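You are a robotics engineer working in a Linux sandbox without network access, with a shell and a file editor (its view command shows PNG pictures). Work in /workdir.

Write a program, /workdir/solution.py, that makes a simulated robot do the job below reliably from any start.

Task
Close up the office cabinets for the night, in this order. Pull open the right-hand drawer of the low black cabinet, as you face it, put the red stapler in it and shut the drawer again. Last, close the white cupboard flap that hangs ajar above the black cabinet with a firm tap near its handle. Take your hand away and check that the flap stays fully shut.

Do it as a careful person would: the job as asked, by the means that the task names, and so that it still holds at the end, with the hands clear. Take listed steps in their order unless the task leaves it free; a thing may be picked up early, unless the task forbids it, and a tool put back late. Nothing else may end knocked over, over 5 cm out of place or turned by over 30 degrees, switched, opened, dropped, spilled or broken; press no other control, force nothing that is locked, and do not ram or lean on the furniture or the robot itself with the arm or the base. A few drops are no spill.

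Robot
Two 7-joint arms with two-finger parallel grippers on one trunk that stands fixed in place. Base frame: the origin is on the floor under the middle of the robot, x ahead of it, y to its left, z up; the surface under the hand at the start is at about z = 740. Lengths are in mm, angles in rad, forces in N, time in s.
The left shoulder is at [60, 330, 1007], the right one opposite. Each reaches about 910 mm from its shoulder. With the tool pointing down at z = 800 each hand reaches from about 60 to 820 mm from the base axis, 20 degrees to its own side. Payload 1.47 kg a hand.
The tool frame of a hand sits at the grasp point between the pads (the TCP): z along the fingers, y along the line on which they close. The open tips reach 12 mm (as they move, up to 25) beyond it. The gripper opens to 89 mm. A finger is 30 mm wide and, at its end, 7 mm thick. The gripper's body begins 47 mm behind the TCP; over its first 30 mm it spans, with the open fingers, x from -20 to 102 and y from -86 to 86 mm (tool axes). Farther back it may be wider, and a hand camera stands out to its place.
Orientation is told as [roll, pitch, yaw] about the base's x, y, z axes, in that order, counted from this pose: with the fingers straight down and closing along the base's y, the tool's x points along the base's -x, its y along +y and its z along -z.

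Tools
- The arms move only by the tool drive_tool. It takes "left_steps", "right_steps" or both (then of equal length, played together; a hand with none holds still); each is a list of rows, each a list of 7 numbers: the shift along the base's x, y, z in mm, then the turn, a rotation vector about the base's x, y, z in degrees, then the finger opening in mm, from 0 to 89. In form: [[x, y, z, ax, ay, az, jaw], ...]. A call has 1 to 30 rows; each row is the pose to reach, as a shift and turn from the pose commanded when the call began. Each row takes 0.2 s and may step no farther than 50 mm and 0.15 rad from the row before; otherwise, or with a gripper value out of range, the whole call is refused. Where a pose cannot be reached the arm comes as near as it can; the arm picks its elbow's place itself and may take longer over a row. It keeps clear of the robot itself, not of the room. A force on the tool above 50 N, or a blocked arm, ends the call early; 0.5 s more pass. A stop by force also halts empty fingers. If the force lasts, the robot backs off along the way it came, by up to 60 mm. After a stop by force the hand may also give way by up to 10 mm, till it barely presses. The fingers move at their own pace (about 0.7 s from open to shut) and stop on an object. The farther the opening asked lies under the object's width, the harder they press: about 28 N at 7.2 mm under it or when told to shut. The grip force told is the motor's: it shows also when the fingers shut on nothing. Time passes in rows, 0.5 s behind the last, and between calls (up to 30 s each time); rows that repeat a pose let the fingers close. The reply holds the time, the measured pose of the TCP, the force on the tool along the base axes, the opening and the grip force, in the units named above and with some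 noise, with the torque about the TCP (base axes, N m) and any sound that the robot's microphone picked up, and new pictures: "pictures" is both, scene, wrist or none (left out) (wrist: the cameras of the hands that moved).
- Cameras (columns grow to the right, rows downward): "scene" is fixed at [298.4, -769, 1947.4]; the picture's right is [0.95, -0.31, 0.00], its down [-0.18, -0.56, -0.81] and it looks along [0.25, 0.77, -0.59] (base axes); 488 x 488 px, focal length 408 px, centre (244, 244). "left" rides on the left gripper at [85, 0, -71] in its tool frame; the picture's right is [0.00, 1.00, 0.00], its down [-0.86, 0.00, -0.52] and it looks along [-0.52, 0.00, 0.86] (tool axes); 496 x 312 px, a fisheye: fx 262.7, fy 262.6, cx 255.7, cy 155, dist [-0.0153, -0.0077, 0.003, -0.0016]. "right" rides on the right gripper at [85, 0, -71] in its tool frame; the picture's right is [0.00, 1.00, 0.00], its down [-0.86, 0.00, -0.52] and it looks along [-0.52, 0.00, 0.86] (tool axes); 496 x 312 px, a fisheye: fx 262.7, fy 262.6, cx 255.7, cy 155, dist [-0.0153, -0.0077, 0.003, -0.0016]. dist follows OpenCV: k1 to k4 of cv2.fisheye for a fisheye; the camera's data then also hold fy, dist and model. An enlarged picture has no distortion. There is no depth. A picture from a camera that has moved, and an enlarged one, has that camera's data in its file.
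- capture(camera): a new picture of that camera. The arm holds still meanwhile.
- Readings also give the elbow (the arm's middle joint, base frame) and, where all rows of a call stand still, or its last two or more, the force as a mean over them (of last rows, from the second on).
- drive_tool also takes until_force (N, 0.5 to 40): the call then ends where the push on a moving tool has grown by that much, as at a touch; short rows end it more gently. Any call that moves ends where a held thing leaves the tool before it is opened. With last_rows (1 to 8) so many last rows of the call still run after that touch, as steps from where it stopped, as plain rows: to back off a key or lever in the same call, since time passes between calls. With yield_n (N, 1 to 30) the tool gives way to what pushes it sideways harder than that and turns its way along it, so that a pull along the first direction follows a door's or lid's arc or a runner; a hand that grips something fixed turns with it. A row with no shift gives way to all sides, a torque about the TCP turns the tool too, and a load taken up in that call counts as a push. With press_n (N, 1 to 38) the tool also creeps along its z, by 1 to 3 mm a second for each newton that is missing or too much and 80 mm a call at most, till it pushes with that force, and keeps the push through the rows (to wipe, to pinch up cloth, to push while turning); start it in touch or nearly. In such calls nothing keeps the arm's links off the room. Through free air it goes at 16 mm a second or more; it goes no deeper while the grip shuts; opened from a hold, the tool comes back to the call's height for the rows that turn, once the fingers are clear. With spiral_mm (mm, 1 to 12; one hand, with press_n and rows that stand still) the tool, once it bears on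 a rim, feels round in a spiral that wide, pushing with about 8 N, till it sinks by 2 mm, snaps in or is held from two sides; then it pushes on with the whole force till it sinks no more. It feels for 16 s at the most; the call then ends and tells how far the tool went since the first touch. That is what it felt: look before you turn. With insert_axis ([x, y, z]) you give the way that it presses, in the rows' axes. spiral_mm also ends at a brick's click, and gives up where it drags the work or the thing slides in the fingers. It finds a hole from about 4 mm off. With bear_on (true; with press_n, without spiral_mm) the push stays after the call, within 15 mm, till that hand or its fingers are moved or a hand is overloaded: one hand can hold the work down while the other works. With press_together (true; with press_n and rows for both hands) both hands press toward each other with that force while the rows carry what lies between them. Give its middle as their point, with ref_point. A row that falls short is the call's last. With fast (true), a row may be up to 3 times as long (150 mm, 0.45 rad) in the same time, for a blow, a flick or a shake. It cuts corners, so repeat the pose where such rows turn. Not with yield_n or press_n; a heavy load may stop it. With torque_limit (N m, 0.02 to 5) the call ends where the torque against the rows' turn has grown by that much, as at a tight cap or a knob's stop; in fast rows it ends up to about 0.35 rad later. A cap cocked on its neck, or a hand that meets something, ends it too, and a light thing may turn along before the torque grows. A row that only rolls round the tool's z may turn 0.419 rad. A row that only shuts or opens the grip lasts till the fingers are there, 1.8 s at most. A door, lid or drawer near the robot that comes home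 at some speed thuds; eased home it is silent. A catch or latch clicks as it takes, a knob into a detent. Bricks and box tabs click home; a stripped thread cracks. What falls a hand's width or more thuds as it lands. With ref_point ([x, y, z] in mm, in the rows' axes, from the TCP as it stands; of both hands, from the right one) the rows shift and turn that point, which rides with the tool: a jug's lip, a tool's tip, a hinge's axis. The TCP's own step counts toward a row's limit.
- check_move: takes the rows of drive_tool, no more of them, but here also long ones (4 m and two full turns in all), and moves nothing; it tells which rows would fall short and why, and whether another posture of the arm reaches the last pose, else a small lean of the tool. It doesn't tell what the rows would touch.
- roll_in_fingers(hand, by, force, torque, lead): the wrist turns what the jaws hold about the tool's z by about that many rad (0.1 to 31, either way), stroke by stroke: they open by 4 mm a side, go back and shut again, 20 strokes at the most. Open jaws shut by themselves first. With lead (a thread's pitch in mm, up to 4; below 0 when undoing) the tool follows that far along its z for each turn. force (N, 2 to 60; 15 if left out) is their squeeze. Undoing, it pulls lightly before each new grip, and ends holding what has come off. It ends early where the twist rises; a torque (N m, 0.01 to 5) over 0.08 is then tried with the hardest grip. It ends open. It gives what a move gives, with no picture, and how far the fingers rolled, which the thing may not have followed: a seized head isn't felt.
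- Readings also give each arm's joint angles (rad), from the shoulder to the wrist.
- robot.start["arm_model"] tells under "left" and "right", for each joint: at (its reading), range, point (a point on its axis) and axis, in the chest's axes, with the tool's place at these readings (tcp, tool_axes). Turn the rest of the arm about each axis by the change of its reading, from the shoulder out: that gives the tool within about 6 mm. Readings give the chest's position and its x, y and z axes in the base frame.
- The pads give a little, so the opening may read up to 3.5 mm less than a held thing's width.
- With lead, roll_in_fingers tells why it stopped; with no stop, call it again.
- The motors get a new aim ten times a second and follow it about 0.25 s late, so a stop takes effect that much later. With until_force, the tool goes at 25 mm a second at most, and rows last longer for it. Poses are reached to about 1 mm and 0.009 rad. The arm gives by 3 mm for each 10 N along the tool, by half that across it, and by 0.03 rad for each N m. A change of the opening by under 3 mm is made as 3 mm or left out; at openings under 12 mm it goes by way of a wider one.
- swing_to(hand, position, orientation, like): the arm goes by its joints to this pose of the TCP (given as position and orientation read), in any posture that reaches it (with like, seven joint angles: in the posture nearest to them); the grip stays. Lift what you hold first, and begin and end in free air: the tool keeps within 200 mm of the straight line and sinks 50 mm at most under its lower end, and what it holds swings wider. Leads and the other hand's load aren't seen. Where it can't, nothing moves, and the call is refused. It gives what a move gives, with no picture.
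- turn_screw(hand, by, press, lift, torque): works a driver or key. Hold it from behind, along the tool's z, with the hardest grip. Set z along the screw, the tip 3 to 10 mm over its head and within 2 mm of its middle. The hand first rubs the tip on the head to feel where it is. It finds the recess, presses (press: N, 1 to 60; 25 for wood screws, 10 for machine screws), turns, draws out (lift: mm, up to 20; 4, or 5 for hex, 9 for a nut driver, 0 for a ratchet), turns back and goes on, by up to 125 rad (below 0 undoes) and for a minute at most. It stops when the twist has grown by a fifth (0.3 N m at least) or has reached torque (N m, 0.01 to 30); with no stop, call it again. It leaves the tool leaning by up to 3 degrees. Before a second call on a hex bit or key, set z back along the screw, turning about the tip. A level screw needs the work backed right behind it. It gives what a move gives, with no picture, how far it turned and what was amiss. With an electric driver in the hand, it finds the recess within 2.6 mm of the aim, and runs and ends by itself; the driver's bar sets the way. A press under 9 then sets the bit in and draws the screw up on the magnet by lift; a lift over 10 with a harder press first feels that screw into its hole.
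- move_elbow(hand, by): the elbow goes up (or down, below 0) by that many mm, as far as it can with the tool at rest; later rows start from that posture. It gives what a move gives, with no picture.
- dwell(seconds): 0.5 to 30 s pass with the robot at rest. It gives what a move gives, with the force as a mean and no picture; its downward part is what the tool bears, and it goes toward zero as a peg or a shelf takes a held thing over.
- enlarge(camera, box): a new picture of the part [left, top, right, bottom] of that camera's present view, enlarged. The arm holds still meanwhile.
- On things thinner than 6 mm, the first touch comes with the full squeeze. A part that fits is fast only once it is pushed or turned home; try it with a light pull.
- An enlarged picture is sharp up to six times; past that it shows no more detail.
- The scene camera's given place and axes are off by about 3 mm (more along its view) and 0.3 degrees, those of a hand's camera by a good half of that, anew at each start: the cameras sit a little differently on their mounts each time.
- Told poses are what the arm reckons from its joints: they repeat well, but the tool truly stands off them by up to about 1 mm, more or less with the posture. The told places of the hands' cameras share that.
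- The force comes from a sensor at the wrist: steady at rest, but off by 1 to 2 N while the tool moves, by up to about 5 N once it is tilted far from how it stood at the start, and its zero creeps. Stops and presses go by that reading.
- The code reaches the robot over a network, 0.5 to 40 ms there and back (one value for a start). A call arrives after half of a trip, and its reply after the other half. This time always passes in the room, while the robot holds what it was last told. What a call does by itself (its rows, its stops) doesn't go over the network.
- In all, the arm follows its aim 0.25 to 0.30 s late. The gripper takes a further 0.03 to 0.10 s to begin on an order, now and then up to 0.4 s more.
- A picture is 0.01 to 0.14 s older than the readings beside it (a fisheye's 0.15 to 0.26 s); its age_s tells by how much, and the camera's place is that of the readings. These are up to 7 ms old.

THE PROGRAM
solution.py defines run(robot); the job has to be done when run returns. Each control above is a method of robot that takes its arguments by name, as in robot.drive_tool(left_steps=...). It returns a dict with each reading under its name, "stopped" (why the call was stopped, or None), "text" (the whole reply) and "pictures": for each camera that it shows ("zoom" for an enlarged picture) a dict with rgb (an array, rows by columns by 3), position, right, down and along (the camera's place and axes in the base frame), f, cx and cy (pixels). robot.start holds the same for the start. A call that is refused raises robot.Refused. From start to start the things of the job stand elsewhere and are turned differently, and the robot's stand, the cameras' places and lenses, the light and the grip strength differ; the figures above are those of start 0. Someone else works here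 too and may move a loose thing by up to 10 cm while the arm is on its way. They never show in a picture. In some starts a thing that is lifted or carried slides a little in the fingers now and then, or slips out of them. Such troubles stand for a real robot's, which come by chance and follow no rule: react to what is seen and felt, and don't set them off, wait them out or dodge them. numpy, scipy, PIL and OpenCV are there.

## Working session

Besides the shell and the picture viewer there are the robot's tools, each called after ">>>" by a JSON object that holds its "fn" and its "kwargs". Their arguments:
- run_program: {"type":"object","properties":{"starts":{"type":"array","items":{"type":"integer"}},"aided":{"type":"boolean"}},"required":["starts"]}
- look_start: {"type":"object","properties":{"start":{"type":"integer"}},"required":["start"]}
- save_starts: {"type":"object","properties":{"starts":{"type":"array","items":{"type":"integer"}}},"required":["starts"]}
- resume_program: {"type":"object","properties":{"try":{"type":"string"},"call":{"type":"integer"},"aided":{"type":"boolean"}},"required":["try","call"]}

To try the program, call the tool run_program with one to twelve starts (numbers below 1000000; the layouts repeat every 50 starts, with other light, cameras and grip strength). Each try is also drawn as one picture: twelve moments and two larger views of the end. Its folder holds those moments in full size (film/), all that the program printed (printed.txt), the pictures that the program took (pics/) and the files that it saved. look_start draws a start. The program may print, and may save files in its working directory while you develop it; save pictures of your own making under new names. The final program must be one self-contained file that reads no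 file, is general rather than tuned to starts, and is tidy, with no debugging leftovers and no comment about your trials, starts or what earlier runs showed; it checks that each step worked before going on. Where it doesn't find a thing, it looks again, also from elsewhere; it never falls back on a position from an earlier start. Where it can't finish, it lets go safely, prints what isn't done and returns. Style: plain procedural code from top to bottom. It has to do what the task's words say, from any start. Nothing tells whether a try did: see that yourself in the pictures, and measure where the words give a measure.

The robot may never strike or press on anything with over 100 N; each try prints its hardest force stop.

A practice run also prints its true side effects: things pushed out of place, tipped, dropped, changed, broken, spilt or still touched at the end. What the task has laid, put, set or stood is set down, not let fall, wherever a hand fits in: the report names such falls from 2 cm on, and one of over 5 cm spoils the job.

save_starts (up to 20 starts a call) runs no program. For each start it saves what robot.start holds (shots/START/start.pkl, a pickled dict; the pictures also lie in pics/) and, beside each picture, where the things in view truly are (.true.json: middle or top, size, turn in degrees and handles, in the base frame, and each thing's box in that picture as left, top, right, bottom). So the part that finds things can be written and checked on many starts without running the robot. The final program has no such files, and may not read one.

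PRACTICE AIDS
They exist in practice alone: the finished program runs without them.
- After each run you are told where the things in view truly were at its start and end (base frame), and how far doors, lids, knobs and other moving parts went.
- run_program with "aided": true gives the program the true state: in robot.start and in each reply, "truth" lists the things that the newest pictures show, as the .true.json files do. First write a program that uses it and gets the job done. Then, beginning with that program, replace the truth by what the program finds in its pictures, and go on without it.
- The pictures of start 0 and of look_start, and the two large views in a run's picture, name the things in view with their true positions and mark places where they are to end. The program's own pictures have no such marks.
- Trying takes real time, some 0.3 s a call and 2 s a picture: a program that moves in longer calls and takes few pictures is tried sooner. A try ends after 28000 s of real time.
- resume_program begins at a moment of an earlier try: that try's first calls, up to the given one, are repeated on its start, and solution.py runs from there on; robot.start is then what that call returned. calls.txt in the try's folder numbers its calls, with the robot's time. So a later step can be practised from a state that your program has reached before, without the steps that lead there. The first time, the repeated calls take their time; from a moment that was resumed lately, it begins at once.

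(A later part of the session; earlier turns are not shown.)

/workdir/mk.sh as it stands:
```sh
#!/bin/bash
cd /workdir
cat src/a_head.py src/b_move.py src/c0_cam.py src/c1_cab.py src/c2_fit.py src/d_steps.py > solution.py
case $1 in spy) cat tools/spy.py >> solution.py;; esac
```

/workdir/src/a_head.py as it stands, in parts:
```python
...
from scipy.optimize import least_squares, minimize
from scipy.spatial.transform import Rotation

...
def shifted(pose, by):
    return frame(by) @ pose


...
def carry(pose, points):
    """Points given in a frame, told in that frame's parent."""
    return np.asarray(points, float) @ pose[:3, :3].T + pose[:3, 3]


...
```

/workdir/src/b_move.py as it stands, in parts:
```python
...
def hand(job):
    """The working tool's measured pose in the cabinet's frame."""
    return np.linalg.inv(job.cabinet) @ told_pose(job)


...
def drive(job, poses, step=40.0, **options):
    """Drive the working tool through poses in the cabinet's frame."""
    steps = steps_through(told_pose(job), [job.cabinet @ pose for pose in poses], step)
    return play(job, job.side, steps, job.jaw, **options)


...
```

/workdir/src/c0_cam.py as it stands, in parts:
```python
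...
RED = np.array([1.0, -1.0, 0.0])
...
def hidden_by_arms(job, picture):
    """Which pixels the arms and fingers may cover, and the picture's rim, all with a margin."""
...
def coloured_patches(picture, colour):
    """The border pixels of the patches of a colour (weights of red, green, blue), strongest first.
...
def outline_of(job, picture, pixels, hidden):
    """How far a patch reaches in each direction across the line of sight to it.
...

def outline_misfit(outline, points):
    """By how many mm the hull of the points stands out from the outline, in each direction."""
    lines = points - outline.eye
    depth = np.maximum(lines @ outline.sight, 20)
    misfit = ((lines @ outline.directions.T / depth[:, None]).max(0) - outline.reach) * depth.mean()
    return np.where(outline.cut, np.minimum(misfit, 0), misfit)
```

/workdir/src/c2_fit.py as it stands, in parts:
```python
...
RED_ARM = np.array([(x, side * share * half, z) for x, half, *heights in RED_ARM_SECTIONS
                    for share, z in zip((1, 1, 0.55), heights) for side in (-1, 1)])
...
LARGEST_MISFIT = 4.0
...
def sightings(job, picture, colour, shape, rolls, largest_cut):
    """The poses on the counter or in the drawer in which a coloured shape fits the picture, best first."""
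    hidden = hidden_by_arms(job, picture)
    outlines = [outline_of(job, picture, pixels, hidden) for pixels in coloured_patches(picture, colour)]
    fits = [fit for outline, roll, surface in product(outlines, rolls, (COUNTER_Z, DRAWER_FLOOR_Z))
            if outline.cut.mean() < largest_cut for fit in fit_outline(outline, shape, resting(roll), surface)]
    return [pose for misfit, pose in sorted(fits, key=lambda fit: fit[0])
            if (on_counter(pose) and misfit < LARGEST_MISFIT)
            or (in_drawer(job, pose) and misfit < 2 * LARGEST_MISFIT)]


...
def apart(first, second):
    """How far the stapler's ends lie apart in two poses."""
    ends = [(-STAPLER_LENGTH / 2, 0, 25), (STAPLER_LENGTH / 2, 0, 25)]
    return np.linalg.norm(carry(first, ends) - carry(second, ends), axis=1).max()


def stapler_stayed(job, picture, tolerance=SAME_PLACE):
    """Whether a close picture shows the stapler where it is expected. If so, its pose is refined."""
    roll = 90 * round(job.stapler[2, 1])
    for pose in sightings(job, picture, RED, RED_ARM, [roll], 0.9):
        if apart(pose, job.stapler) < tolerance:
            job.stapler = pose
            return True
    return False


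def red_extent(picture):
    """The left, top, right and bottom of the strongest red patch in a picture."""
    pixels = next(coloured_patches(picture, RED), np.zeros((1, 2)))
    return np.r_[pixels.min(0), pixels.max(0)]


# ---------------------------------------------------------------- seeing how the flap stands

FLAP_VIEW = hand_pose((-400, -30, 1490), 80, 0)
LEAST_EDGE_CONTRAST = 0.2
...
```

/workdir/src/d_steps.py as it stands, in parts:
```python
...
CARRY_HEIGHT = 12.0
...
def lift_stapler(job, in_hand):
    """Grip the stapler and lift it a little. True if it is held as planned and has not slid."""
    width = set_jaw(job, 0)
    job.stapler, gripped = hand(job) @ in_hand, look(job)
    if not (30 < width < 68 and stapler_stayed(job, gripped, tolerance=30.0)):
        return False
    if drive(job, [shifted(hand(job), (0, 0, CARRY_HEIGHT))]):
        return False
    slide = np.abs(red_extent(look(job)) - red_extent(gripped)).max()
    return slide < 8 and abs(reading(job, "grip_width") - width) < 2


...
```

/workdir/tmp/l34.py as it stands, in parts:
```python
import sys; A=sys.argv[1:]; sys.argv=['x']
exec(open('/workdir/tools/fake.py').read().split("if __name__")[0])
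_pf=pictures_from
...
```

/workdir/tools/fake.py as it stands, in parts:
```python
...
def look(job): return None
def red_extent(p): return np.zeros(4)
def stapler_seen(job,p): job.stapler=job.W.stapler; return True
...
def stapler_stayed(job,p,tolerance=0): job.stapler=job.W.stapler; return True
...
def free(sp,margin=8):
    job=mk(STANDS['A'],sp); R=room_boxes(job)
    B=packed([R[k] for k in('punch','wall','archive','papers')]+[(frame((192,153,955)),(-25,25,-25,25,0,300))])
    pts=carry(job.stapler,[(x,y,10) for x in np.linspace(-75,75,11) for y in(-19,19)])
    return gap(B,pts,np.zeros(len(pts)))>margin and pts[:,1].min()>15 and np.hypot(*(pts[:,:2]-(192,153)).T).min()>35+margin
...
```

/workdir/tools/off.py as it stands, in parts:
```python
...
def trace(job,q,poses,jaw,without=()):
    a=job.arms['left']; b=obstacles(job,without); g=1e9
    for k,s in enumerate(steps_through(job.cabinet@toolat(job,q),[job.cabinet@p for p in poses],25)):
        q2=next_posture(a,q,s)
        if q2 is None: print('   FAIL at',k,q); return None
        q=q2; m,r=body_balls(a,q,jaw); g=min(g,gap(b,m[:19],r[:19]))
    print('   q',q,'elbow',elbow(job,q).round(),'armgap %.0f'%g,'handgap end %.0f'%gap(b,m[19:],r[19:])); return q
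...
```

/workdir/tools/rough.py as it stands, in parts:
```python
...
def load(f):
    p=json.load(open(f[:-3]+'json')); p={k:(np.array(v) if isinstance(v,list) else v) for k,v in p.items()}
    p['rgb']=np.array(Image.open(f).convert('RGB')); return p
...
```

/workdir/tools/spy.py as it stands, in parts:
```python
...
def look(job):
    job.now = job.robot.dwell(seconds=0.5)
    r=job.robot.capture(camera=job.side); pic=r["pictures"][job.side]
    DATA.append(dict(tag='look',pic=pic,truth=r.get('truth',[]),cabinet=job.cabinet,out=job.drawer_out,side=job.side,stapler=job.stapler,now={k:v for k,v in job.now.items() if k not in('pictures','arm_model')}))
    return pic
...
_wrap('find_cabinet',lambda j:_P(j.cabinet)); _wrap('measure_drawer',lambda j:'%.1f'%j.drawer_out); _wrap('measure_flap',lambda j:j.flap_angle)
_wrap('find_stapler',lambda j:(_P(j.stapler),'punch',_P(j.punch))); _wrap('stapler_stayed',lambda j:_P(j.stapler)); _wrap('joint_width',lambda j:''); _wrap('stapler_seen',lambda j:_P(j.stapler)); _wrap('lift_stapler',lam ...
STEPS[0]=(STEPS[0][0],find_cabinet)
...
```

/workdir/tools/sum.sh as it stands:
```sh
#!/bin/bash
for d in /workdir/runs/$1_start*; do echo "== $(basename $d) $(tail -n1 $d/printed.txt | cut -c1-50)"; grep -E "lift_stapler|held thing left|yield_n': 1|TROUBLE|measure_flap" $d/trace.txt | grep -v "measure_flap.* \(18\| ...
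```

>>> {"fn": "run_program", "kwargs": {"starts": [734,784,834,884,934,984], "aided": true}}

```text
start 734: the program ran to its end; ended at 234 s after 145 calls; force stops 0; side effects: none; picture: runs/093_start734/film.png
truly, at the start (base frame, mm): right base drawer middle [864.0, 174.0, 841.0], slid to 0.0 (shut 0.0, open 374.0); stapler middle [926.0, 144.0, 971.0], turned -120.0 degrees; right cupboard flap middle [687.0, 285.0, 1580.0], turned to 20.0 degrees (shut 0.0, open 85.0); price list middle [544.0, 375.0, 959.0], turned 39.0 degrees; colour meter middle [442.0, -397.0, 855.0], turned -105.0 degrees; service log middle [283.0, 636.0, 961.0], turned 45.0 degrees; hole punch lever middle [710.0, 252.0, 1013.0], turned to -0.0 degrees (shut 0.0, open 16.0)
truly, at the end (base frame, mm): right base drawer middle [864.0, 174.0, 841.0], slid to 0.0 (shut 0.0, open 374.0); right cupboard flap middle [737.0, 336.0, 1571.0], turned to -0.0 degrees (shut 0.0, open 85.0); mains cable spool middle [417.0, -785.0, 925.0], turned -135.0 degrees
truly, parts that move: right base drawer slides from 0 (shut) to 374 (open) mm: 0 at the start, 0 to 298 on the way, 0 at the end; right cupboard flap turns from 0 (shut) to 85 (open) degrees: 20 at the start, -0 to 20 on the way, -0 at the end; hole punch lever turns from 0 (shut) to 16 (open) degrees: -0 at the start, -0 to -0 on the way, -0 at the end; stapler arm turns from 0 (shut) to 9 (open) degrees: -0 at the start, -0 to 0.2 on the way, -0 at the end; middle base drawer slides from 0 (shut) to 374 (open) mm: 0 at the start, 0 to 0 on the way, 0 at the end; right base door turns from 0 (shut) to 100 (open) degrees: 0 at the start, 0 to 0 on the way, 0 at the end
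Done: the stapler is in the shut drawer, and the flap stays shut.

start 784: the program ran to its end; ended at 172 s after 97 calls; force stops 0; side effects: none; picture: runs/093_start784/film.png
truly, at the start (base frame, mm): right base drawer middle [864.0, 174.0, 841.0], slid to 0.0 (shut 0.0, open 374.0); stapler middle [926.0, 144.0, 971.0], turned -120.0 degrees; right cupboard flap middle [687.0, 285.0, 1580.0], turned to 20.0 degrees (shut 0.0, open 85.0); price list middle [544.0, 375.0, 959.0], turned 39.0 degrees; colour meter middle [442.0, -397.0, 855.0], turned -105.0 degrees; service log middle [283.0, 636.0, 961.0], turned 45.0 degrees; hole punch lever middle [710.0, 252.0, 1013.0], turned to -0.0 degrees (shut 0.0, open 16.0)
truly, at the end (base frame, mm): right base drawer middle [864.0, 174.0, 841.0], slid to 0.0 (shut 0.0, open 374.0); right cupboard flap middle [737.0, 336.0, 1571.0], turned to 0.0 degrees (shut 0.0, open 85.0); mains cable spool middle [417.0, -785.0, 925.0], turned -135.0 degrees
truly, parts that move: right base drawer slides from 0 (shut) to 374 (open) mm: 0 at the start, 0 to 295.8 on the way, 0 at the end; right cupboard flap turns from 0 (shut) to 85 (open) degrees: 20 at the start, 0 to 20 on the way, 0 at the end; hole punch lever turns from 0 (shut) to 16 (open) degrees: -0 at the start, -0 to -0 on the way, -0 at the end; stapler arm turns from 0 (shut) to 9 (open) degrees: -0 at the start, -0 to 0.3 on the way, -0 at the end; middle base drawer slides from 0 (shut) to 374 (open) mm: 0 at the start, 0 to 0 on the way, 0 at the end; right base door turns from 0 (shut) to 100 (open) degrees: 0 at the start, 0 to 0 on the way, 0 at the end
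Done: the stapler is in the shut drawer, and the flap stays shut.

start 834: the program ran to its end; ended at 167 s after 103 calls; force stops 0; side effects: none; picture: runs/093_start834/film.png
truly, at the start (base frame, mm): right base drawer middle [864.0, 174.0, 841.0], slid to 0.0 (shut 0.0, open 374.0); stapler middle [926.0, 144.0, 971.0], turned -120.0 degrees; right cupboard flap middle [687.0, 285.0, 1580.0], turned to 20.0 degrees (shut 0.0, open 85.0); price list middle [544.0, 375.0, 959.0], turned 39.0 degrees; colour meter middle [442.0, -397.0, 855.0], turned -105.0 degrees; service log middle [283.0, 636.0, 961.0], turned 45.0 degrees; hole punch lever middle [710.0, 252.0, 1013.0], turned to -0.0 degrees (shut 0.0, open 16.0)
truly, at the end (base frame, mm): right base drawer middle [864.0, 174.0, 841.0], slid to 0.0 (shut 0.0, open 374.0); right cupboard flap middle [737.0, 336.0, 1571.0], turned to 0.0 degrees (shut 0.0, open 85.0); mains cable spool middle [417.0, -785.0, 925.0], turned -135.0 degrees
truly, parts that move: right base drawer slides from 0 (shut) to 374 (open) mm: 0 at the start, 0 to 296.5 on the way, 0 at the end; right cupboard flap turns from 0 (shut) to 85 (open) degrees: 20 at the start, 0 to 20 on the way, 0 at the end; hole punch lever turns from 0 (shut) to 16 (open) degrees: -0 at the start, -0 to -0 on the way, -0 at the end; stapler arm turns from 0 (shut) to 9 (open) degrees: -0 at the start, -0 to 1.2 on the way, -0 at the end; middle base drawer slides from 0 (shut) to 374 (open) mm: 0 at the start, 0 to 0 on the way, 0 at the end; right base door turns from 0 (shut) to 100 (open) degrees: 0 at the start, 0 to 0 on the way, 0 at the end
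Done: the stapler is in the shut drawer, and the flap stays shut.

start 884: the program ran to its end; ended at 161 s after 89 calls; force stops 0; side effects: none; picture: runs/093_start884/film.png
truly, at the start (base frame, mm): right base drawer middle [864.0, 174.0, 841.0], slid to 0.0 (shut 0.0, open 374.0); stapler middle [926.0, 144.0, 971.0], turned -120.0 degrees; right cupboard flap middle [687.0, 285.0, 1580.0], turned to 20.0 degrees (shut 0.0, open 85.0); price list middle [544.0, 375.0, 959.0], turned 39.0 degrees; colour meter middle [442.0, -397.0, 855.0], turned -105.0 degrees; service log middle [283.0, 636.0, 961.0], turned 45.0 degrees; hole punch lever middle [710.0, 252.0, 1013.0], turned to -0.0 degrees (shut 0.0, open 16.0)
truly, at the end (base frame, mm): right base drawer middle [864.0, 174.0, 841.0], slid to -0.0 (shut 0.0, open 374.0); right cupboard flap middle [737.0, 336.0, 1571.0], turned to 0.0 degrees (shut 0.0, open 85.0); mains cable spool middle [417.0, -785.0, 925.0], turned -135.0 degrees
truly, parts that move: right base drawer slides from 0 (shut) to 374 (open) mm: 0 at the start, 0 to 296.4 on the way, -0 at the end; right cupboard flap turns from 0 (shut) to 85 (open) degrees: 20 at the start, 0 to 20 on the way, 0 at the end; hole punch lever turns from 0 (shut) to 16 (open) degrees: -0 at the start, -0 to -0 on the way, -0 at the end; stapler arm turns from 0 (shut) to 9 (open) degrees: -0 at the start, -0 to 0.1 on the way, -0 at the end; middle base drawer slides from 0 (shut) to 374 (open) mm: 0 at the start, 0 to 0 on the way, 0 at the end; right base door turns from 0 (shut) to 100 (open) degrees: 0 at the start, 0 to 0 on the way, 0 at the end
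Done: the stapler is in the shut drawer, and the flap stays shut.

start 934: the program ran to its end; ended at 160 s after 91 calls; force stops 0; side effects: none; picture: runs/093_start934/film.png
truly, at the start (base frame, mm): right base drawer middle [864.0, 174.0, 841.0], slid to 0.0 (shut 0.0, open 374.0); stapler middle [926.0, 144.0, 971.0], turned -120.0 degrees; right cupboard flap middle [687.0, 285.0, 1580.0], turned to 20.0 degrees (shut 0.0, open 85.0); price list middle [544.0, 375.0, 959.0], turned 39.0 degrees; colour meter middle [442.0, -397.0, 855.0], turned -105.0 degrees; service log middle [283.0, 636.0, 961.0], turned 45.0 degrees; hole punch lever middle [710.0, 252.0, 1013.0], turned to -0.0 degrees (shut 0.0, open 16.0)
truly, at the end (base frame, mm): right base drawer middle [864.0, 174.0, 841.0], slid to 0.0 (shut 0.0, open 374.0); right cupboard flap middle [737.0, 336.0, 1571.0], turned to 0.0 degrees (shut 0.0, open 85.0); mains cable spool middle [417.0, -785.0, 925.0], turned -135.0 degrees
truly, parts that move: right base drawer slides from 0 (shut) to 374 (open) mm: 0 at the start, 0 to 297.9 on the way, 0 at the end; right cupboard flap turns from 0 (shut) to 85 (open) degrees: 20 at the start, 0 to 20 on the way, 0 at the end; hole punch lever turns from 0 (shut) to 16 (open) degrees: -0 at the start, -0 to -0 on the way, -0 at the end; stapler arm turns from 0 (shut) to 9 (open) degrees: -0 at the start, -0 to 1.2 on the way, -0 at the end; middle base drawer slides from 0 (shut) to 374 (open) mm: 0 at the start, 0 to 0 on the way, 0 at the end; right base door turns from 0 (shut) to 100 (open) degrees: 0 at the start, 0 to 0 on the way, 0 at the end
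Done: the stapler is in the shut drawer, and the flap stays shut.

start 984: the program ran to its end; ended at 154 s after 90 calls; force stops 0; side effects: none; picture: runs/093_start984/film.png
truly, at the start (base frame, mm): right base drawer middle [864.0, 174.0, 841.0], slid to 0.0 (shut 0.0, open 374.0); stapler middle [926.0, 144.0, 971.0], turned -120.0 degrees; right cupboard flap middle [687.0, 285.0, 1580.0], turned to 20.0 degrees (shut 0.0, open 85.0); price list middle [544.0, 375.0, 959.0], turned 39.0 degrees; colour meter middle [442.0, -397.0, 855.0], turned -105.0 degrees; service log middle [283.0, 636.0, 961.0], turned 45.0 degrees; hole punch lever middle [710.0, 252.0, 1013.0], turned to -0.0 degrees (shut 0.0, open 16.0)
truly, at the end (base frame, mm): right base drawer middle [864.0, 174.0, 841.0], slid to -0.0 (shut 0.0, open 374.0); right cupboard flap middle [737.0, 336.0, 1571.0], turned to -0.0 degrees (shut 0.0, open 85.0); mains cable spool middle [417.0, -785.0, 925.0], turned -135.0 degrees
truly, parts that move: right base drawer slides from 0 (shut) to 374 (open) mm: 0 at the start, 0 to 297.2 on the way, -0 at the end; right cupboard flap turns from 0 (shut) to 85 (open) degrees: 20 at the start, -0 to 20 on the way, -0 at the end; hole punch lever turns from 0 (shut) to 16 (open) degrees: -0 at the start, -0 to -0 on the way, -0 at the end; stapler arm turns from 0 (shut) to 9 (open) degrees: -0 at the start, -0 to -0 on the way, -0 at the end; middle base drawer slides from 0 (shut) to 374 (open) mm: 0 at the start, 0 to 0 on the way, 0 at the end; right base door turns from 0 (shut) to 100 (open) degrees: 0 at the start, 0 to 0 on the way, 0 at the end
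Done: the stapler is in the shut drawer, and the flap stays shut.
```

```bash
cd /workdir; for r in runs/093_*; do echo == $r; grep -E "^(lift_stapler|find_stapler)|blocked|leant|REFUSED|TROUBLE" $r/trace.txt | sed -e 's/array([^)]*),\? \?//g' -e 's/; handle.*//' -e "s/'punch.*')//" | cut -c1-200 | head -24; done
```

```text
== runs/093_start734
find_stapler #2  ('[ 65. 231. 955.] h-75 r0',  TRUE stapler [ 63. 230. 955.] h-75 r0 tilt 0
lift_stapler #7 False (38.0, 26.6, 'lean45 pitch28 h53') TRUE stapler [ 70. 233. 967.] h-75 r0 tilt 1
find_stapler #8  ('[ 27.  76. 955.] h-114 r0',  TRUE stapler [ 26.  75. 955.] h-114 r0 tilt 0
find_stapler #12  ('[ 75. 113. 955.] h-109 r0',  TRUE stapler [ 74. 112. 955.] h-109 r0 tilt 0
lift_stapler #16 False (38.0, 27.6, 'lean6 pitch43 h19') TRUE stapler [ 76. 111. 955.] h-109 r0 tilt 4
find_stapler #17  ('[ 78. 112. 955.] h-109 r0',  TRUE stapler [ 76. 111. 955.] h-109 r0 tilt 0
lift_stapler #22 True (36.4, 28.3, 'lean8 pitch28 h51') TRUE stapler [ 77. 111. 966.] h-109 r0 tilt 1
find_stapler #23  ('[ 23.  78. 955.] h-156 r0',  TRUE stapler [ 21.  77. 955.] h-155 r0 tilt 0
lift_stapler #28 True (38.0, 28.1, 'lean1 pitch62 h30') TRUE stapler [ 23.  76. 967.] h-155 r0 tilt 0
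find_stapler #29  ('[   1. -108.  812.] h-156 r0',  TRUE stapler [  -0. -107.  812.] h-156 r0 tilt 0
== runs/093_start784
find_stapler #2  ('[ 67. 226. 955.] h-76 r0',  TRUE stapler [ 72. 227. 955.] h-76 r0 tilt 0
lift_stapler #7 True (35.9, 28.0, 'lean47 pitch33 h50') TRUE stapler [ 77. 229. 965.] h-72 r0 tilt 1
find_stapler #8  ('[-10.  73. 955.] h-122 r0',  TRUE stapler [ -7.  72. 955.] h-121 r0 tilt 0
lift_stapler #13 True (38.1, 28.0, 'lean1 pitch72 h30') TRUE stapler [ -7.  72. 967.] h-121 r0 tilt 0
find_stapler #14  ('[  -2. -104.  812.] h-122 r0',  TRUE stapler [   0. -106.  812.] h-122 r0 tilt 0
== runs/093_start834
find_stapler #2  ('[ 62. 227. 955.] h-75 r0',  TRUE stapler [ 64. 231. 955.] h-75 r0 tilt 0
lift_stapler #7 True (33.2, 22.5, 'lean47 pitch33 h51') TRUE stapler [ 71. 235. 959.] h-67 r0 tilt 6
find_stapler #8  ('[ -6.  72. 955.] h-117 r0',  TRUE stapler [ -5.  75. 955.] h-116 r0 tilt 0
find_stapler #12  ('[-20. 140. 955.] h-126 r0',  TRUE stapler [-19. 143. 955.] h-126 r0 tilt 0
lift_stapler #17 True (35.3, 22.4, 'lean3 pitch62 h38') TRUE stapler [-19. 143. 965.] h-126 r0 tilt 3
find_stapler #18  ('[  -1. -104.  812.] h-126 r0',  TRUE stapler [  -1. -103.  812.] h-126 r0 tilt 0
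== runs/093_start884
find_stapler #2  ('[ 65. 224. 955.] h-75 r0',  TRUE stapler [ 70. 230. 955.] h-75 r0 tilt 0
lift_stapler #7 True (37.2, 27.9, 'lean47 pitch33 h51') TRUE stapler [ 76. 233. 967.] h-74 r0 tilt 0
find_stapler #8  ('[ 25.  70. 955.] h-125 r0',  TRUE stapler [ 28.  73. 955.] h-124 r0 tilt 0
lift_stapler #13 True (38.0, 27.7, 'lean1 pitch62 h30') TRUE stapler [ 28.  73. 967.] h-124 r0 tilt 0
find_stapler #14  ('[  -1. -102.  812.] h-125 r0',  TRUE stapler [   2. -102.  812.] h-124 r0 tilt 0
== runs/093_start934
find_stapler #2  ('[ 64. 227. 955.] h-75 r0',  TRUE stapler [ 66. 230. 955.] h-75 r0 tilt 0
lift_stapler #7 True (35.5, 27.8, 'lean47 pitch33 h51') TRUE stapler [ 72. 231. 964.] h-71 r0 tilt 2
find_stapler #8  ('[ -8.  73. 955.] h-120 r0',  TRUE stapler [ -6.  74. 955.] h-120 r0 tilt 0
lift_stapler #13 True (37.4, 27.0, 'lean4 pitch72 h31') TRUE stapler [ -6.  73. 966.] h-120 r0 tilt 3
find_stapler #14  ('[   0. -106.  812.] h-120 r0',  TRUE stapler [   2. -106.  812.] h-120 r0 tilt 0
== runs/093_start984
find_stapler #2  ('[ 64. 225. 955.] h-75 r0',  TRUE stapler [ 70. 228. 955.] h-75 r0 tilt 0
lift_stapler #7 True (36.0, 28.5, 'lean47 pitch33 h51') TRUE stapler [ 74. 229. 967.] h-71 r0 tilt 1
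find_stapler #8  ('[-11.  73. 955.] h-121 r0',  TRUE stapler [ -7.  75. 955.] h-121 r0 tilt 0
lift_stapler #13 True (37.4, 27.5, 'lean1 pitch72 h30') TRUE stapler [ -8.  75. 967.] h-121 r0 tilt 0
find_stapler #14  ('[  -2. -103.  812.] h-122 r0',  TRUE stapler [   2. -105.  812.] h-122 r0 tilt 0
```

```bash
cd /workdir && grep -E "#(6|7|13|14|15|16|17|18|19) " runs/093_start734/trace.txt | sed -e 's/; handle.*//' | cut -c1-220; cat > tmp/show.py <<'EOF'
import sys,pickle,numpy as np,cv2
D=pickle.load(open('/workdir/runs/%s/data.pkl'%sys.argv[1],'rb'))
ims=[]
for k in map(int,sys.argv[2:]):
    im=np.ascontiguousarray(D[k]['pic']['rgb'][...,::-1]); cv2.putText(im,'#%d'%k,(5,20),0,.7,(0,255,255),2); ims.append(im)
while len(ims)%2: ims.append(ims[0]*0)
cv2.imwrite('/workdir/tmp/a.png',np.vstack([np.hstack(ims[i:i+2]) for i in range(0,len(ims),2)]))
EOF
python3 tmp/show.py 093_start734 6 7 15 16
```

```text
stapler_stayed #6 True [ 69. 235. 955.] h-74 r0 TRUE stapler [ 69. 232. 955.] h-74 r0 tilt 0
lift_stapler #7 False (array([204,  38, 312, 311]), array([205,  38, 297, 311]), 38.0, 26.6, 'lean45 pitch28 h53') TRUE stapler [ 70. 233. 967.] h-75 r0 tilt 1
stapler_stayed #13 True [ 74. 112. 955.] h-109 r0 TRUE stapler [ 74. 112. 955.] h-109 r0 tilt 0
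stapler_stayed #14 True [ 74. 112. 955.] h-109 r0 TRUE stapler [ 74. 112. 955.] h-109 r0 tilt 0
stapler_stayed #15 True [ 76. 117. 955.] h-109 r0 TRUE stapler [ 74. 112. 955.] h-109 r0 tilt 0
stapler_stayed #16 False [ 74. 112. 955.] h-109 r0 TRUE stapler [ 76. 111. 955.] h-109 r0 tilt 4
lift_stapler #16 False (array([210,   5, 312, 311]), array([211,   4, 313, 311]), 38.0, 27.6, 'lean6 pitch43 h19') TRUE stapler [ 76. 111. 955.] h-109 r0 tilt 4
stapler_seen #17 True [ 78. 112. 955.] h-109 r0 TRUE stapler [ 76. 111. 955.] h-109 r0 tilt 0
find_stapler #17  ('[ 78. 112. 955.] h-109 r0', 'punch', '[-171.  166.  955.] h20 r0') TRUE stapler [ 76. 111. 955.] h-109 r0 tilt 0
stapler_stayed #18 True [ 77. 111. 955.] h-109 r0 TRUE stapler [ 76. 111. 955.] h-109 r0 tilt 0
stapler_stayed #19 True [ 77. 111. 955.] h-110 r0 TRUE stapler [ 76. 111. 955.] h-109 r0 tilt 0
```

View /workdir/tmp/a.png

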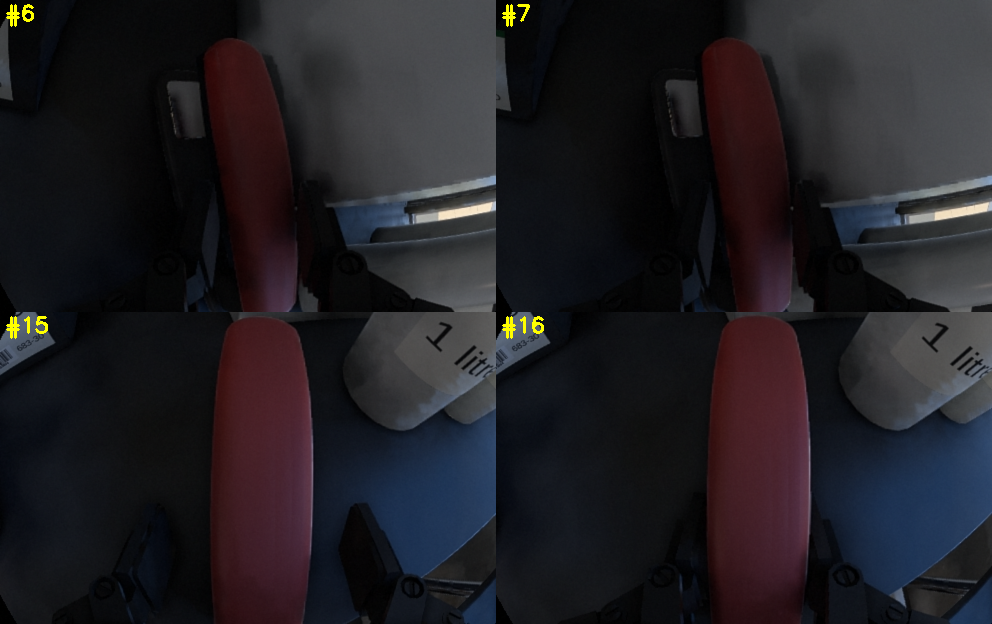

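```bash
cd /workdir && cat tools/eval_stay.py; ls runs/*/data.pkl | wc -l; grep -H "^stapler_stayed.*False" runs/0[5-9]*/trace.txt | sed -e 's/; handle.*//' -e 's#runs/##' -e 's#/trace.txt:stapler_stayed##' | cut -c1-150 | tail -50; grep -h "^stapler_stayed" runs/0[5-9]*/trace.txt | wc -l
```

```text
import sys,pickle,glob
from multiprocessing import Pool
SRC=''.join(open('/workdir/src/%s.py'%f).read() for f in('a_head','b_move','c0_cam','c1_cab','c2_fit'))
VAR={'now':[], 
 'dil15':[("np.ones((7, 7))","np.ones((15, 15))")],
 'dil21':[("np.ones((7, 7))","np.ones((21, 21))")],
 'cutwide':[('cut=ndimage.grey_closing(cut, 7, mode="wrap")','cut=ndimage.grey_dilation(ndimage.grey_closing(cut, 7, mode="wrap"),5,mode="wrap")')],
 'band4':[("reach.max(0) - 1 / picture","reach.max(0) - 4 / picture")],
 'band8':[("reach.max(0) - 1 / picture","reach.max(0) - 8 / picture")]}
import numpy as np
arms=pickle.load(open('/workdir/tmp/arms.pkl','rb'))
G={}
for k,v in VAR.items():
    s=SRC
    for a,b in v: assert a in s,a; s=s.replace(a,b)
    G[k]={}; exec(s,G[k])
def one(path):
    out=[]
    try: D=pickle.load(open(path,'rb'))
    except Exception: return out
    for i,d in enumerate(D):
        if d.get('tag') not in('stapler_stayed','stapler_seen') or 'now' not in d or 'out' not in d or (d['stapler'] is None and d['tag']=='stapler_stayed'): continue
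        T={t['name']:t for t in d['truth']}.get('stapler')
        row={}
        for k,g in G.items():
            job=g['SimpleNamespace'](now=d['now'],arms=arms,cabinet=d['cabinet'],drawer_out=d['out'],stapler=d['stapler'],punch=None)
            ok=g[d['tag']](job,d['pic'],**({'tolerance':30.} if d['now']['left_grip_width']<70 else {}))
            e=np.nan; e0=np.nan
            if T and T['tilt']<3:
                P=np.linalg.inv(d['cabinet'])@g['frame'](T['centre'][:2]+[T['foot_top_z'][0]],T['yaw'])
                if ok: e=g['apart'](P,job.stapler)
                if d['stapler'] is not None: e0=g['apart'](P,d['stapler'])
            row[k]=(ok,e,e0)
        out.append((path.split('/')[-2],i,d['tag'],row))
    return out
if __name__=='__main__':
    with Pool() as P: R=sum(P.map(one,sorted(glob.glob('/workdir/runs/0[2-9]*/data.pkl')),1),[])
    for tag in('stapler_stayed','stapler_seen'):
      Q=[r for r in R if r[2]==tag]
      for k in VAR:
        e=np.array([r[3][k][1] for r in Q]); 
        print(tag,k,'n',len(Q),'rejected',sum(not r[3][k][0] for r in Q),'false',[(r[0][:3]+r[0][9:],r[1]) for r in Q if not r[3][k][0] and r[3][k][2]<7][:8],'err med %.1f p95 %.1f max %.1f'%(np.nanmedian(e),np.nanpercentile(e,95),np.nanmax(e)))
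143
050_start41 #5 False [ 30.  53. 955.] h19 r0 TRUE stapler [ 27.  53. 955.] h19 r0 tilt 0
050_start41 #21 False [ 31.  52. 955.] h19 r0 TRUE stapler [ 28.  52. 955.] h19 r0 tilt 0
050_start41 #43 False [ 32.  52. 955.] h20 r0 TRUE stapler [ 29.  52. 955.] h20 r0 tilt 0
053_start41 #5 False [ 30.  52. 955.] h18 r0 TRUE stapler [ 27.  52. 955.] h19 r0 tilt 0
053_start41 #9 False [ 30.  52. 955.] h18 r0 TRUE stapler [ 27.  52. 955.] h19 r0 tilt 0
054_start100 #4 False [ 83.  69. 955.] h178 r0 TRUE stapler [ 12. 126. 955.] h168 r0 tilt 0
054_start115 #4 False [ 52. 157. 955.] h-170 r0 TRUE stapler [ 38. 183. 955.] h-177 r0 tilt 0
054_start60 #3 False [ 47. 127. 955.] h-28 r0 TRUE stapler [ 47. 124. 955.] h136 r0 tilt 0
066_start454 #4 False [  1.  67. 955.] h4 r0 TRUE stapler [ 91.  87. 955.] h5 r0 tilt 0
077_start541 #5 False [ 31.  51. 955.] h19 r0 TRUE stapler [ 29.  50. 955.] h19 r0 tilt 0
077_start541 #9 False [ 31.  51. 955.] h19 r0 TRUE stapler [ 29.  50. 955.] h19 r0 tilt 0
077_start541 #13 False [ 31.  52. 955.] h19 r0 TRUE stapler [ 29.  50. 955.] h19 r0 tilt 0
077_start541 #17 False [ 31.  52. 955.] h19 r0 TRUE stapler [ 29.  50. 955.] h19 r0 tilt 0
077_start541 #21 False [ 31.  52. 955.] h19 r0 TRUE stapler [ 29.  50. 955.] h19 r0 tilt 0
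077_start541 #25 False [ 31.  51. 955.] h19 r0 TRUE stapler [ 29.  50. 955.] h19 r0 tilt 0
077_start541 #29 False [ 31.  51. 955.] h19 r0 TRUE stapler [ 29.  50. 955.] h19 r0 tilt 0
077_start541 #33 False [ 31.  51. 955.] h19 r0 TRUE stapler [ 29.  50. 955.] h19 r0 tilt 0
077_start541 #37 False [ 31.  52. 955.] h19 r0 TRUE stapler [ 29.  50. 955.] h19 r0 tilt 0
077_start541 #41 False [ 31.  51. 955.] h19 r0 TRUE stapler [ 29.  50. 955.] h19 r0 tilt 0
077_start541 #45 False [ 31.  52. 955.] h19 r0 TRUE stapler [ 29.  50. 955.] h19 r0 tilt 0
077_start541 #49 False [ 31.  51. 955.] h19 r0 TRUE stapler [ 29.  50. 955.] h19 r0 tilt 0
077_start541 #54 False [ 31.  51. 955.] h19 r0 TRUE stapler [ 29.  50. 955.] h19 r0 tilt 0
077_start541 #58 False [ 31.  51. 955.] h19 r0 TRUE stapler [ 29.  50. 955.] h19 r0 tilt 0
077_start541 #62 False [ 31.  51. 955.] h19 r0 TRUE stapler [ 29.  50. 955.] h19 r0 tilt 0
077_start541 #66 False [ 31.  51. 955.] h19 r0 TRUE stapler [ 29.  50. 955.] h19 r0 tilt 0
077_start541 #70 False [ 31.  52. 955.] h19 r0 TRUE stapler [ 29.  50. 955.] h19 r0 tilt 0
077_start541 #74 False [ 31.  51. 955.] h19 r0 TRUE stapler [ 29.  50. 955.] h19 r0 tilt 0
077_start541 #78 False [ 31.  51. 955.] h19 r0 TRUE stapler [ 29.  50. 955.] h19 r0 tilt 0
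077_start541 #82 False [ 31.  52. 955.] h19 r0 TRUE stapler [ 29.  50. 955.] h19 r0 tilt 0
077_start541 #86 False [ 31.  52. 955.] h19 r0 TRUE stapler [ 29.  50. 955.] h19 r0 tilt 0
077_start541 #90 False [ 31.  51. 955.] h19 r0 TRUE stapler [ 29.  50. 955.] h19 r0 tilt 0
077_start541 #94 False [ 31.  52. 955.] h19 r0 TRUE stapler [ 29.  50. 955.] h19 r0 tilt 0
077_start541 #98 False [ 31.  52. 955.] h19 r0 TRUE stapler [ 29.  50. 955.] h19 r0 tilt 0
083_start601 #4 False [  1. 107. 955.] h20 r0 
083_start604 #4 False [  2.  67. 955.] h4 r0 
083_start607 #11 False [-50.  73. 955.] h-169 r0 
083_start621 #5 False [ -1. 115. 955.] h-27 r0 
093_start734 #10 False [ 27.  76. 955.] h-114 r0 TRUE stapler [ 74. 112. 955.] h-109 r0 tilt 0
093_start734 #16 False [ 74. 112. 955.] h-109 r0 TRUE stapler [ 76. 111. 955.] h-109 r0 tilt 4
093_start834 #10 False [ -5.  72. 955.] h-116 r0 TRUE stapler [-19. 143. 955.] h-126 r0 tilt 0
435
```

```bash
cd /workdir && cat > tmp/ev2.py <<'EOF'
import sys,pickle,glob
from multiprocessing import Pool
for f in('a_head','b_move','c0_cam','c1_cab','c2_fit','d_steps'): exec(open('/workdir/src/%s.py'%f).read())
np.set_printoptions(precision=1,suppress=True,linewidth=170)
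arms=pickle.load(open('/workdir/tmp/arms.pkl','rb'))
def mkjob(d): return SimpleNamespace(now=d['now'],arms=arms,cabinet=d['cabinet'],drawer_out=d['out'],stapler=d['stapler'],punch=None,side=d.get('side','left'))
def ext2(d):
    job=mkjob(d); px=next(coloured_patches(d['pic'],RED),np.zeros((1,2),int)); h=hidden_by_arms(job,d['pic'])
    h[:8]=h[-8:]=False; h[:,:8]=h[:,-8:]=False
    px=px[~h[px[:,1],px[:,0]]]
    return np.r_[px.min(0),px.max(0)] if len(px) else np.zeros(4)
def truth(d):
    T={t['name']:t for t in d['truth']}.get('stapler')
    return T and (T['foot_top_z'][0],T['tilt'])
def one(path):
    out=[]
    try: D=pickle.load(open(path,'rb'))
    except Exception: return out
    for i,d in enumerate(D):
        if 'now' not in d or 'out' not in d or d.get('stapler') is None: continue
        name=path.split('/')[-2]
        if d.get('tag')=='stapler_stayed':
            job=mkjob(d); h=hidden_by_arms(job,d['pic'])
            O=[outline_of(job,d['pic'],p,h) for p in coloured_patches(d['pic'],RED)]
            if O and O[0].cut.mean()>.75: out.append(('cut',name,i,round(O[0].cut.mean(),2),round(np.abs(outline_misfit(O[0],carry(d['stapler'],RED_ARM))).max(),1),stapler_stayed(job,d['pic'],30),d['now'][job.side+'_grip_width']))
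        if d.get('tag')=='lift_stapler':
            a=np.abs(red_extent(d['pic'])-red_extent(D[i-1]['pic'])).max(); b=np.abs(ext2(d)-ext2(D[i-1])).max()
            out.append(('lift',name,i,int(a),int(b),truth(D[i-1]),truth(d)))
    return out
if __name__=='__main__':
    with Pool() as P: R=sum(P.map(one,sorted(glob.glob('/workdir/runs/0[2-9]*/data.pkl')),1),[])
    C=[r for r in R if r[0]=='cut']; print(len(C)); 
    for r in C:
        if r[3]>.82 or not r[5]: print(r)
    L=[r for r in R if r[0]=='lift']; print(len(L))
    for r in L:
        if max(r[3:5])>=5: print(r)
EOF
time python3 tmp/ev2.py 2>&1 | cut -c1-140 | sed 's/np.float64//g' | tail -70
```

```text
3
('cut', '093_start734', 16, (1.0), (1.6), False, 38.0)
149
('lift', '024_start52', 7, 5, 1, (955.0, 1), (968.0, 1))
('lift', '024_start57', 7, 19, 18, (955.0, 1), (955.0, 17))
('lift', '024_start62', 11, 11, 0, (955.0, 1), (967.0, 1))
('lift', '024_start64', 7, 9, 9, (955.0, 1), (955.0, 4))
('lift', '026_start62', 8, 7, 7, (955.0, 4), (956.0, 6))
('lift', '035_start84', 10, 10, 0, (955.0, 0), (964.0, 1))
('lift', '050_start41', 11, 14, 14, (955.0, 0), (955.0, 8))
('lift', '050_start41', 17, 16, 16, (955.0, 0), (955.0, 8))
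('lift', '050_start41', 27, 15, 15, (955.0, 0), (955.0, 8))
('lift', '050_start41', 33, 15, 15, (955.0, 0), (955.0, 8))
('lift', '050_start41', 39, 15, 15, (955.0, 0), (955.0, 8))
('lift', '050_start41', 49, 14, 14, (955.0, 0), (955.0, 8))
('lift', '050_start41', 55, 15, 15, (955.0, 0), (955.0, 8))
('lift', '050_start41', 61, 14, 14, (955.0, 0), (955.0, 8))
('lift', '050_start41', 67, 15, 15, (955.0, 0), (955.0, 8))
('lift', '053_start75', 7, 11, 11, (955.0, 2), (955.0, 26))
('lift', '079_start538', 8, 8, 1, (955.0, 0), (967.0, 1))
('lift', '081_start557', 14, 18, 18, (955.0, 0), (954.0, 7))
('lift', '082_start557', 8, 17, 17, (955.0, 0), (954.0, 7))
('lift', '083_start604', 10, 6, 6, None, None)
('lift', '087_start734', 6, 31, 31, (955.0, 0), (954.0, 5))
('lift', '087_start734', 11, 24, 31, (955.0, 0), (955.0, 3))
('lift', '092_start724', 5, 18, 18, (812.0, 1), (824.0, 1))
('lift', '093_start734', 7, 15, 1, (955.0, 0), (967.0, 1))
real	0m30.583s
user	0m51.987s
sys	0m7.245s
```

```bash
cd /workdir && python3 - <<'EOF'
p='src/c2_fit.py'; s=open(p).read()
s=s.replace('''    hidden = hidden_by_arms(job, picture)
    outlines = [outline_of(job, picture, pixels, hidden) for pixels in coloured_patches(picture, colour)]
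    fits = [''','''    outlines = outlines_in(job, picture, colour)
    fits = [''')
s=s.replace('''    for pose in sightings(job, picture, RED, RED_ARM, [roll], 0.9):
        if apart(pose, job.stapler) < tolerance:
            job.stapler = pose
            return True
    return False


def red_extent(picture):
    """The left, top, right and bottom of the strongest red patch in a picture."""
    pixels = next(coloured_patches(picture, RED), np.zeros((1, 2)))
    return np.r_[pixels.min(0), pixels.max(0)]
''','''    for pose in sightings(job, picture, RED, RED_ARM, [roll], 0.9):
        if apart(pose, job.stapler) < tolerance:
            job.stapler = pose
            return True
    # From very near, hardly any of its outline may be free. Then it is enough that no red lies beside it.
    return any(outline.cut.mean() >= 0.9
               and outline_misfit(outline, carry(job.stapler, RED_ARM)).min() > -LARGEST_MISFIT
               for outline in outlines_in(job, picture, RED)[:1])


def red_extent(job, picture):
    """The left, top, right and bottom of the strongest red patch, without reflections on the fingers."""
    pixels = next(coloured_patches(picture, RED), np.zeros((1, 2), int))
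    pixels = pixels[~hidden_by_arms(job, picture)[pixels[:, 1], pixels[:, 0]]]
    return np.r_[pixels.min(0, initial=10000), pixels.max(0, initial=0)]
''')
open(p,'w').write(s)
p='src/c0_cam.py'; s=open(p).read()
s=s.replace('''def outline_misfit(''','''def outlines_in(job, picture, colour):
    hidden = hidden_by_arms(job, picture)
    return [outline_of(job, picture, pixels, hidden) for pixels in coloured_patches(picture, colour)]


def outline_misfit(''')
open(p,'w').write(s)
p='src/d_steps.py'; s=open(p).read()
s=s.replace('''    if drive(job, [shifted(hand(job), (0, 0, CARRY_HEIGHT))]):
        return False
    slide = np.abs(red_extent(look(job)) - red_extent(gripped)).max()
''','''    extent = red_extent(job, gripped)
    if drive(job, [shifted(hand(job), (0, 0, CARRY_HEIGHT))]):
        return False
    slide = np.abs(red_extent(job, look(job)) - extent).max()
''')
open(p,'w').write(s)
s=open('tools/spy.py').read()
s=s.replace("red_extent(DATA[-2]['pic']),red_extent(DATA[-1]['pic']),","")
open('tools/spy.py','w').write(s)
s=open('tools/fake.py').read()
s=s.replace("def red_extent(p)","def red_extent(j,p)")
open('tools/fake.py','w').write(s)
s=open('tmp/ev2.py').read()
s=s.replace("red_extent(d['pic'])-red_extent(D[i-1]['pic'])","red_extent(mkjob(d),d['pic'])-red_extent(mkjob(D[i-1]),D[i-1]['pic'])")
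open('tmp/ev2.py','w').write(s)
EOF
python3 tmp/ev2.py 2>&1 | cut -c1-140 | sed 's/np.float64//g' | grep -v 050_start41; python3 tools/fake.py known; ./mk.sh spy
```

```text
3
('cut', '093_start734', 16, (1.0), (1.6), True, 38.0)
149
('lift', '024_start57', 7, 18, 18, (955.0, 1), (955.0, 17))
('lift', '024_start64', 7, 34, 9, (955.0, 1), (955.0, 4))
('lift', '026_start62', 8, 7, 7, (955.0, 4), (956.0, 6))
('lift', '053_start75', 7, 25, 11, (955.0, 2), (955.0, 26))
('lift', '081_start557', 14, 18, 18, (955.0, 0), (954.0, 7))
('lift', '082_start557', 8, 17, 17, (955.0, 0), (954.0, 7))
('lift', '083_start604', 10, 6, 6, None, None)
('lift', '083_start621', 11, 121, 2, None, None)
('lift', '087_start734', 6, 31, 31, (955.0, 0), (954.0, 5))
('lift', '087_start734', 11, 31, 31, (955.0, 0), (955.0, 3))
('lift', '092_start724', 5, 18, 18, (812.0, 1), (824.0, 1))
known 50 of 50 max time 8 grips [ 0 25 25]
```

```bash
cd /workdir && python3 - <<'EOF'
p='src/c2_fit.py'; s=open(p).read()
a=s.index("def red_extent"); b=s.index("# ---------------------------------------------------------------- seeing how the flap")
s=s[:a]+'''def red_shift(job, earlier, picture):
    """By how many pixels the red patch's border has moved since an earlier picture, apart from near the fingers."""
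    hidden = hidden_by_arms(job, picture)
    borders = [next(coloured_patches(each, RED), np.zeros((1, 2), int)) for each in (earlier, picture)]
    return max(cdist(border[~hidden[border[:, 1], border[:, 0]]], other).min(1).max(initial=0)
               for border, other in (borders, borders[::-1]))


'''+s[b:]
open(p,'w').write(s)
p='src/a_head.py'; s=open(p).read()
s=s.replace("from scipy.spatial.transform","from scipy.spatial.distance import cdist\nfrom scipy.spatial.transform")
open(p,'w').write(s)
p='src/d_steps.py'; s=open(p).read()
s=s.replace('''    extent = red_extent(job, gripped)
''','').replace('''    slide = np.abs(red_extent(job, look(job)) - extent).max()
    return slide < 8 and''','''    return red_shift(job, gripped, look(job)) < 8 and''')
open(p,'w').write(s)
s=open('tools/fake.py').read()
s=s.replace("def red_extent(j,p): return np.zeros(4)","def red_shift(j,p,q): return 0")
open('tools/fake.py','w').write(s)
s=open('tmp/ev2.py').read()
s=s.replace("np.abs(red_extent(mkjob(d),d['pic'])-red_extent(mkjob(D[i-1]),D[i-1]['pic'])).max()","red_shift(mkjob(d),D[i-1]['pic'],d['pic'])").replace("if max(r[3:5])>=5","if max(r[3:5])>=4")
open('tmp/ev2.py','w').write(s)
EOF
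python3 tmp/ev2.py 2>&1 | cut -c1-140 | sed 's/np.float64//g'
```

```text
3
('cut', '093_start734', 16, (1.0), (1.6), True, 38.0)
149
('lift', '024_start57', 7, 22, 18, (955.0, 1), (955.0, 17))
('lift', '024_start57', 13, 4, 0, (955.0, 1), (968.0, 1))
('lift', '024_start64', 7, 10, 9, (955.0, 1), (955.0, 4))
('lift', '025_start52', 5, 4, 1, (954.0, 92), (967.0, 93))
('lift', '026_start62', 8, 10, 7, (955.0, 4), (956.0, 6))
('lift', '035_start52', 7, 4, 2, (955.0, 6), (960.0, 12))
('lift', '050_start41', 11, 14, 14, (955.0, 0), (955.0, 8))
('lift', '050_start41', 17, 16, 16, (955.0, 0), (955.0, 8))
('lift', '050_start41', 27, 15, 15, (955.0, 0), (955.0, 8))
('lift', '050_start41', 33, 15, 15, (955.0, 0), (955.0, 8))
('lift', '050_start41', 39, 15, 15, (955.0, 0), (955.0, 8))
('lift', '050_start41', 49, 15, 14, (955.0, 0), (955.0, 8))
('lift', '050_start41', 55, 16, 15, (955.0, 0), (955.0, 8))
('lift', '050_start41', 61, 15, 14, (955.0, 0), (955.0, 8))
('lift', '050_start41', 67, 15, 15, (955.0, 0), (955.0, 8))
('lift', '053_start75', 7, 14, 11, (955.0, 2), (955.0, 26))
('lift', '053_start75', 13, 8, 1, (955.0, 88), (960.0, 87))
('lift', '081_start557', 14, 18, 18, (955.0, 0), (954.0, 7))
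('lift', '082_start557', 8, 17, 17, (955.0, 0), (954.0, 7))
('lift', '083_start604', 10, 7, 6, None, None)
('lift', '087_start734', 6, 35, 31, (955.0, 0), (954.0, 5))
('lift', '087_start734', 11, 37, 31, (955.0, 0), (955.0, 3))
('lift', '092_start724', 5, 21, 18, (812.0, 1), (824.0, 1))
('lift', '093_start834', 7, 6, 0, (955.0, 6), (959.0, 6))
('lift', '093_start934', 7, 4, 0, (955.0, 0), (964.0, 2))
```

```bash
cd /workdir && sed -i 's/red_shift(job, gripped, look(job)) < 8/red_shift(job, gripped, look(job)) < 9/' src/d_steps.py && ./mk.sh spy && cat > tools/brief.py <<'EOF'
import sys,glob,re
for r in sorted(glob.glob('/workdir/runs/%s_*'%sys.argv[1])):
    T=open(r+'/trace.txt').read().split('\n'); P=open(r+'/printed.txt').read().strip().split('\n')
    lifts=[('+' if ' True' in l[:26] else '-')+re.search(r"'(lean[^']*)'",l).group(1).replace('lean','l').replace('pitch','p') for l in T if l.startswith('lift_stapler')]
    odd=[l[:170] for l in T if re.search('blocked|leant|REFUSED|TROUBLE',l)]
    sw=sum(l.startswith('   swing') for l in T); no=sum(l.startswith('stapler_stayed') and ' False' in l[:26] for l in T)
    last=[l for l in T if l.startswith(('find_stapler','stapler_seen'))][-1:]
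    end=re.search(r'TRUE stapler ([^;]*)',last[0]).group(1) if last and 'TRUE stapler' in last[0] else ''
    print(r.split('start')[-1],[p[:22] for p in P],lifts,'moved',no,'swings',sw,'right' if any(l.startswith('   play r') for l in T) else '','taps',sum('fast' in l for l in T),end)
    for l in odd: print('    ',l)
EOF
```

```text
(no output)
```

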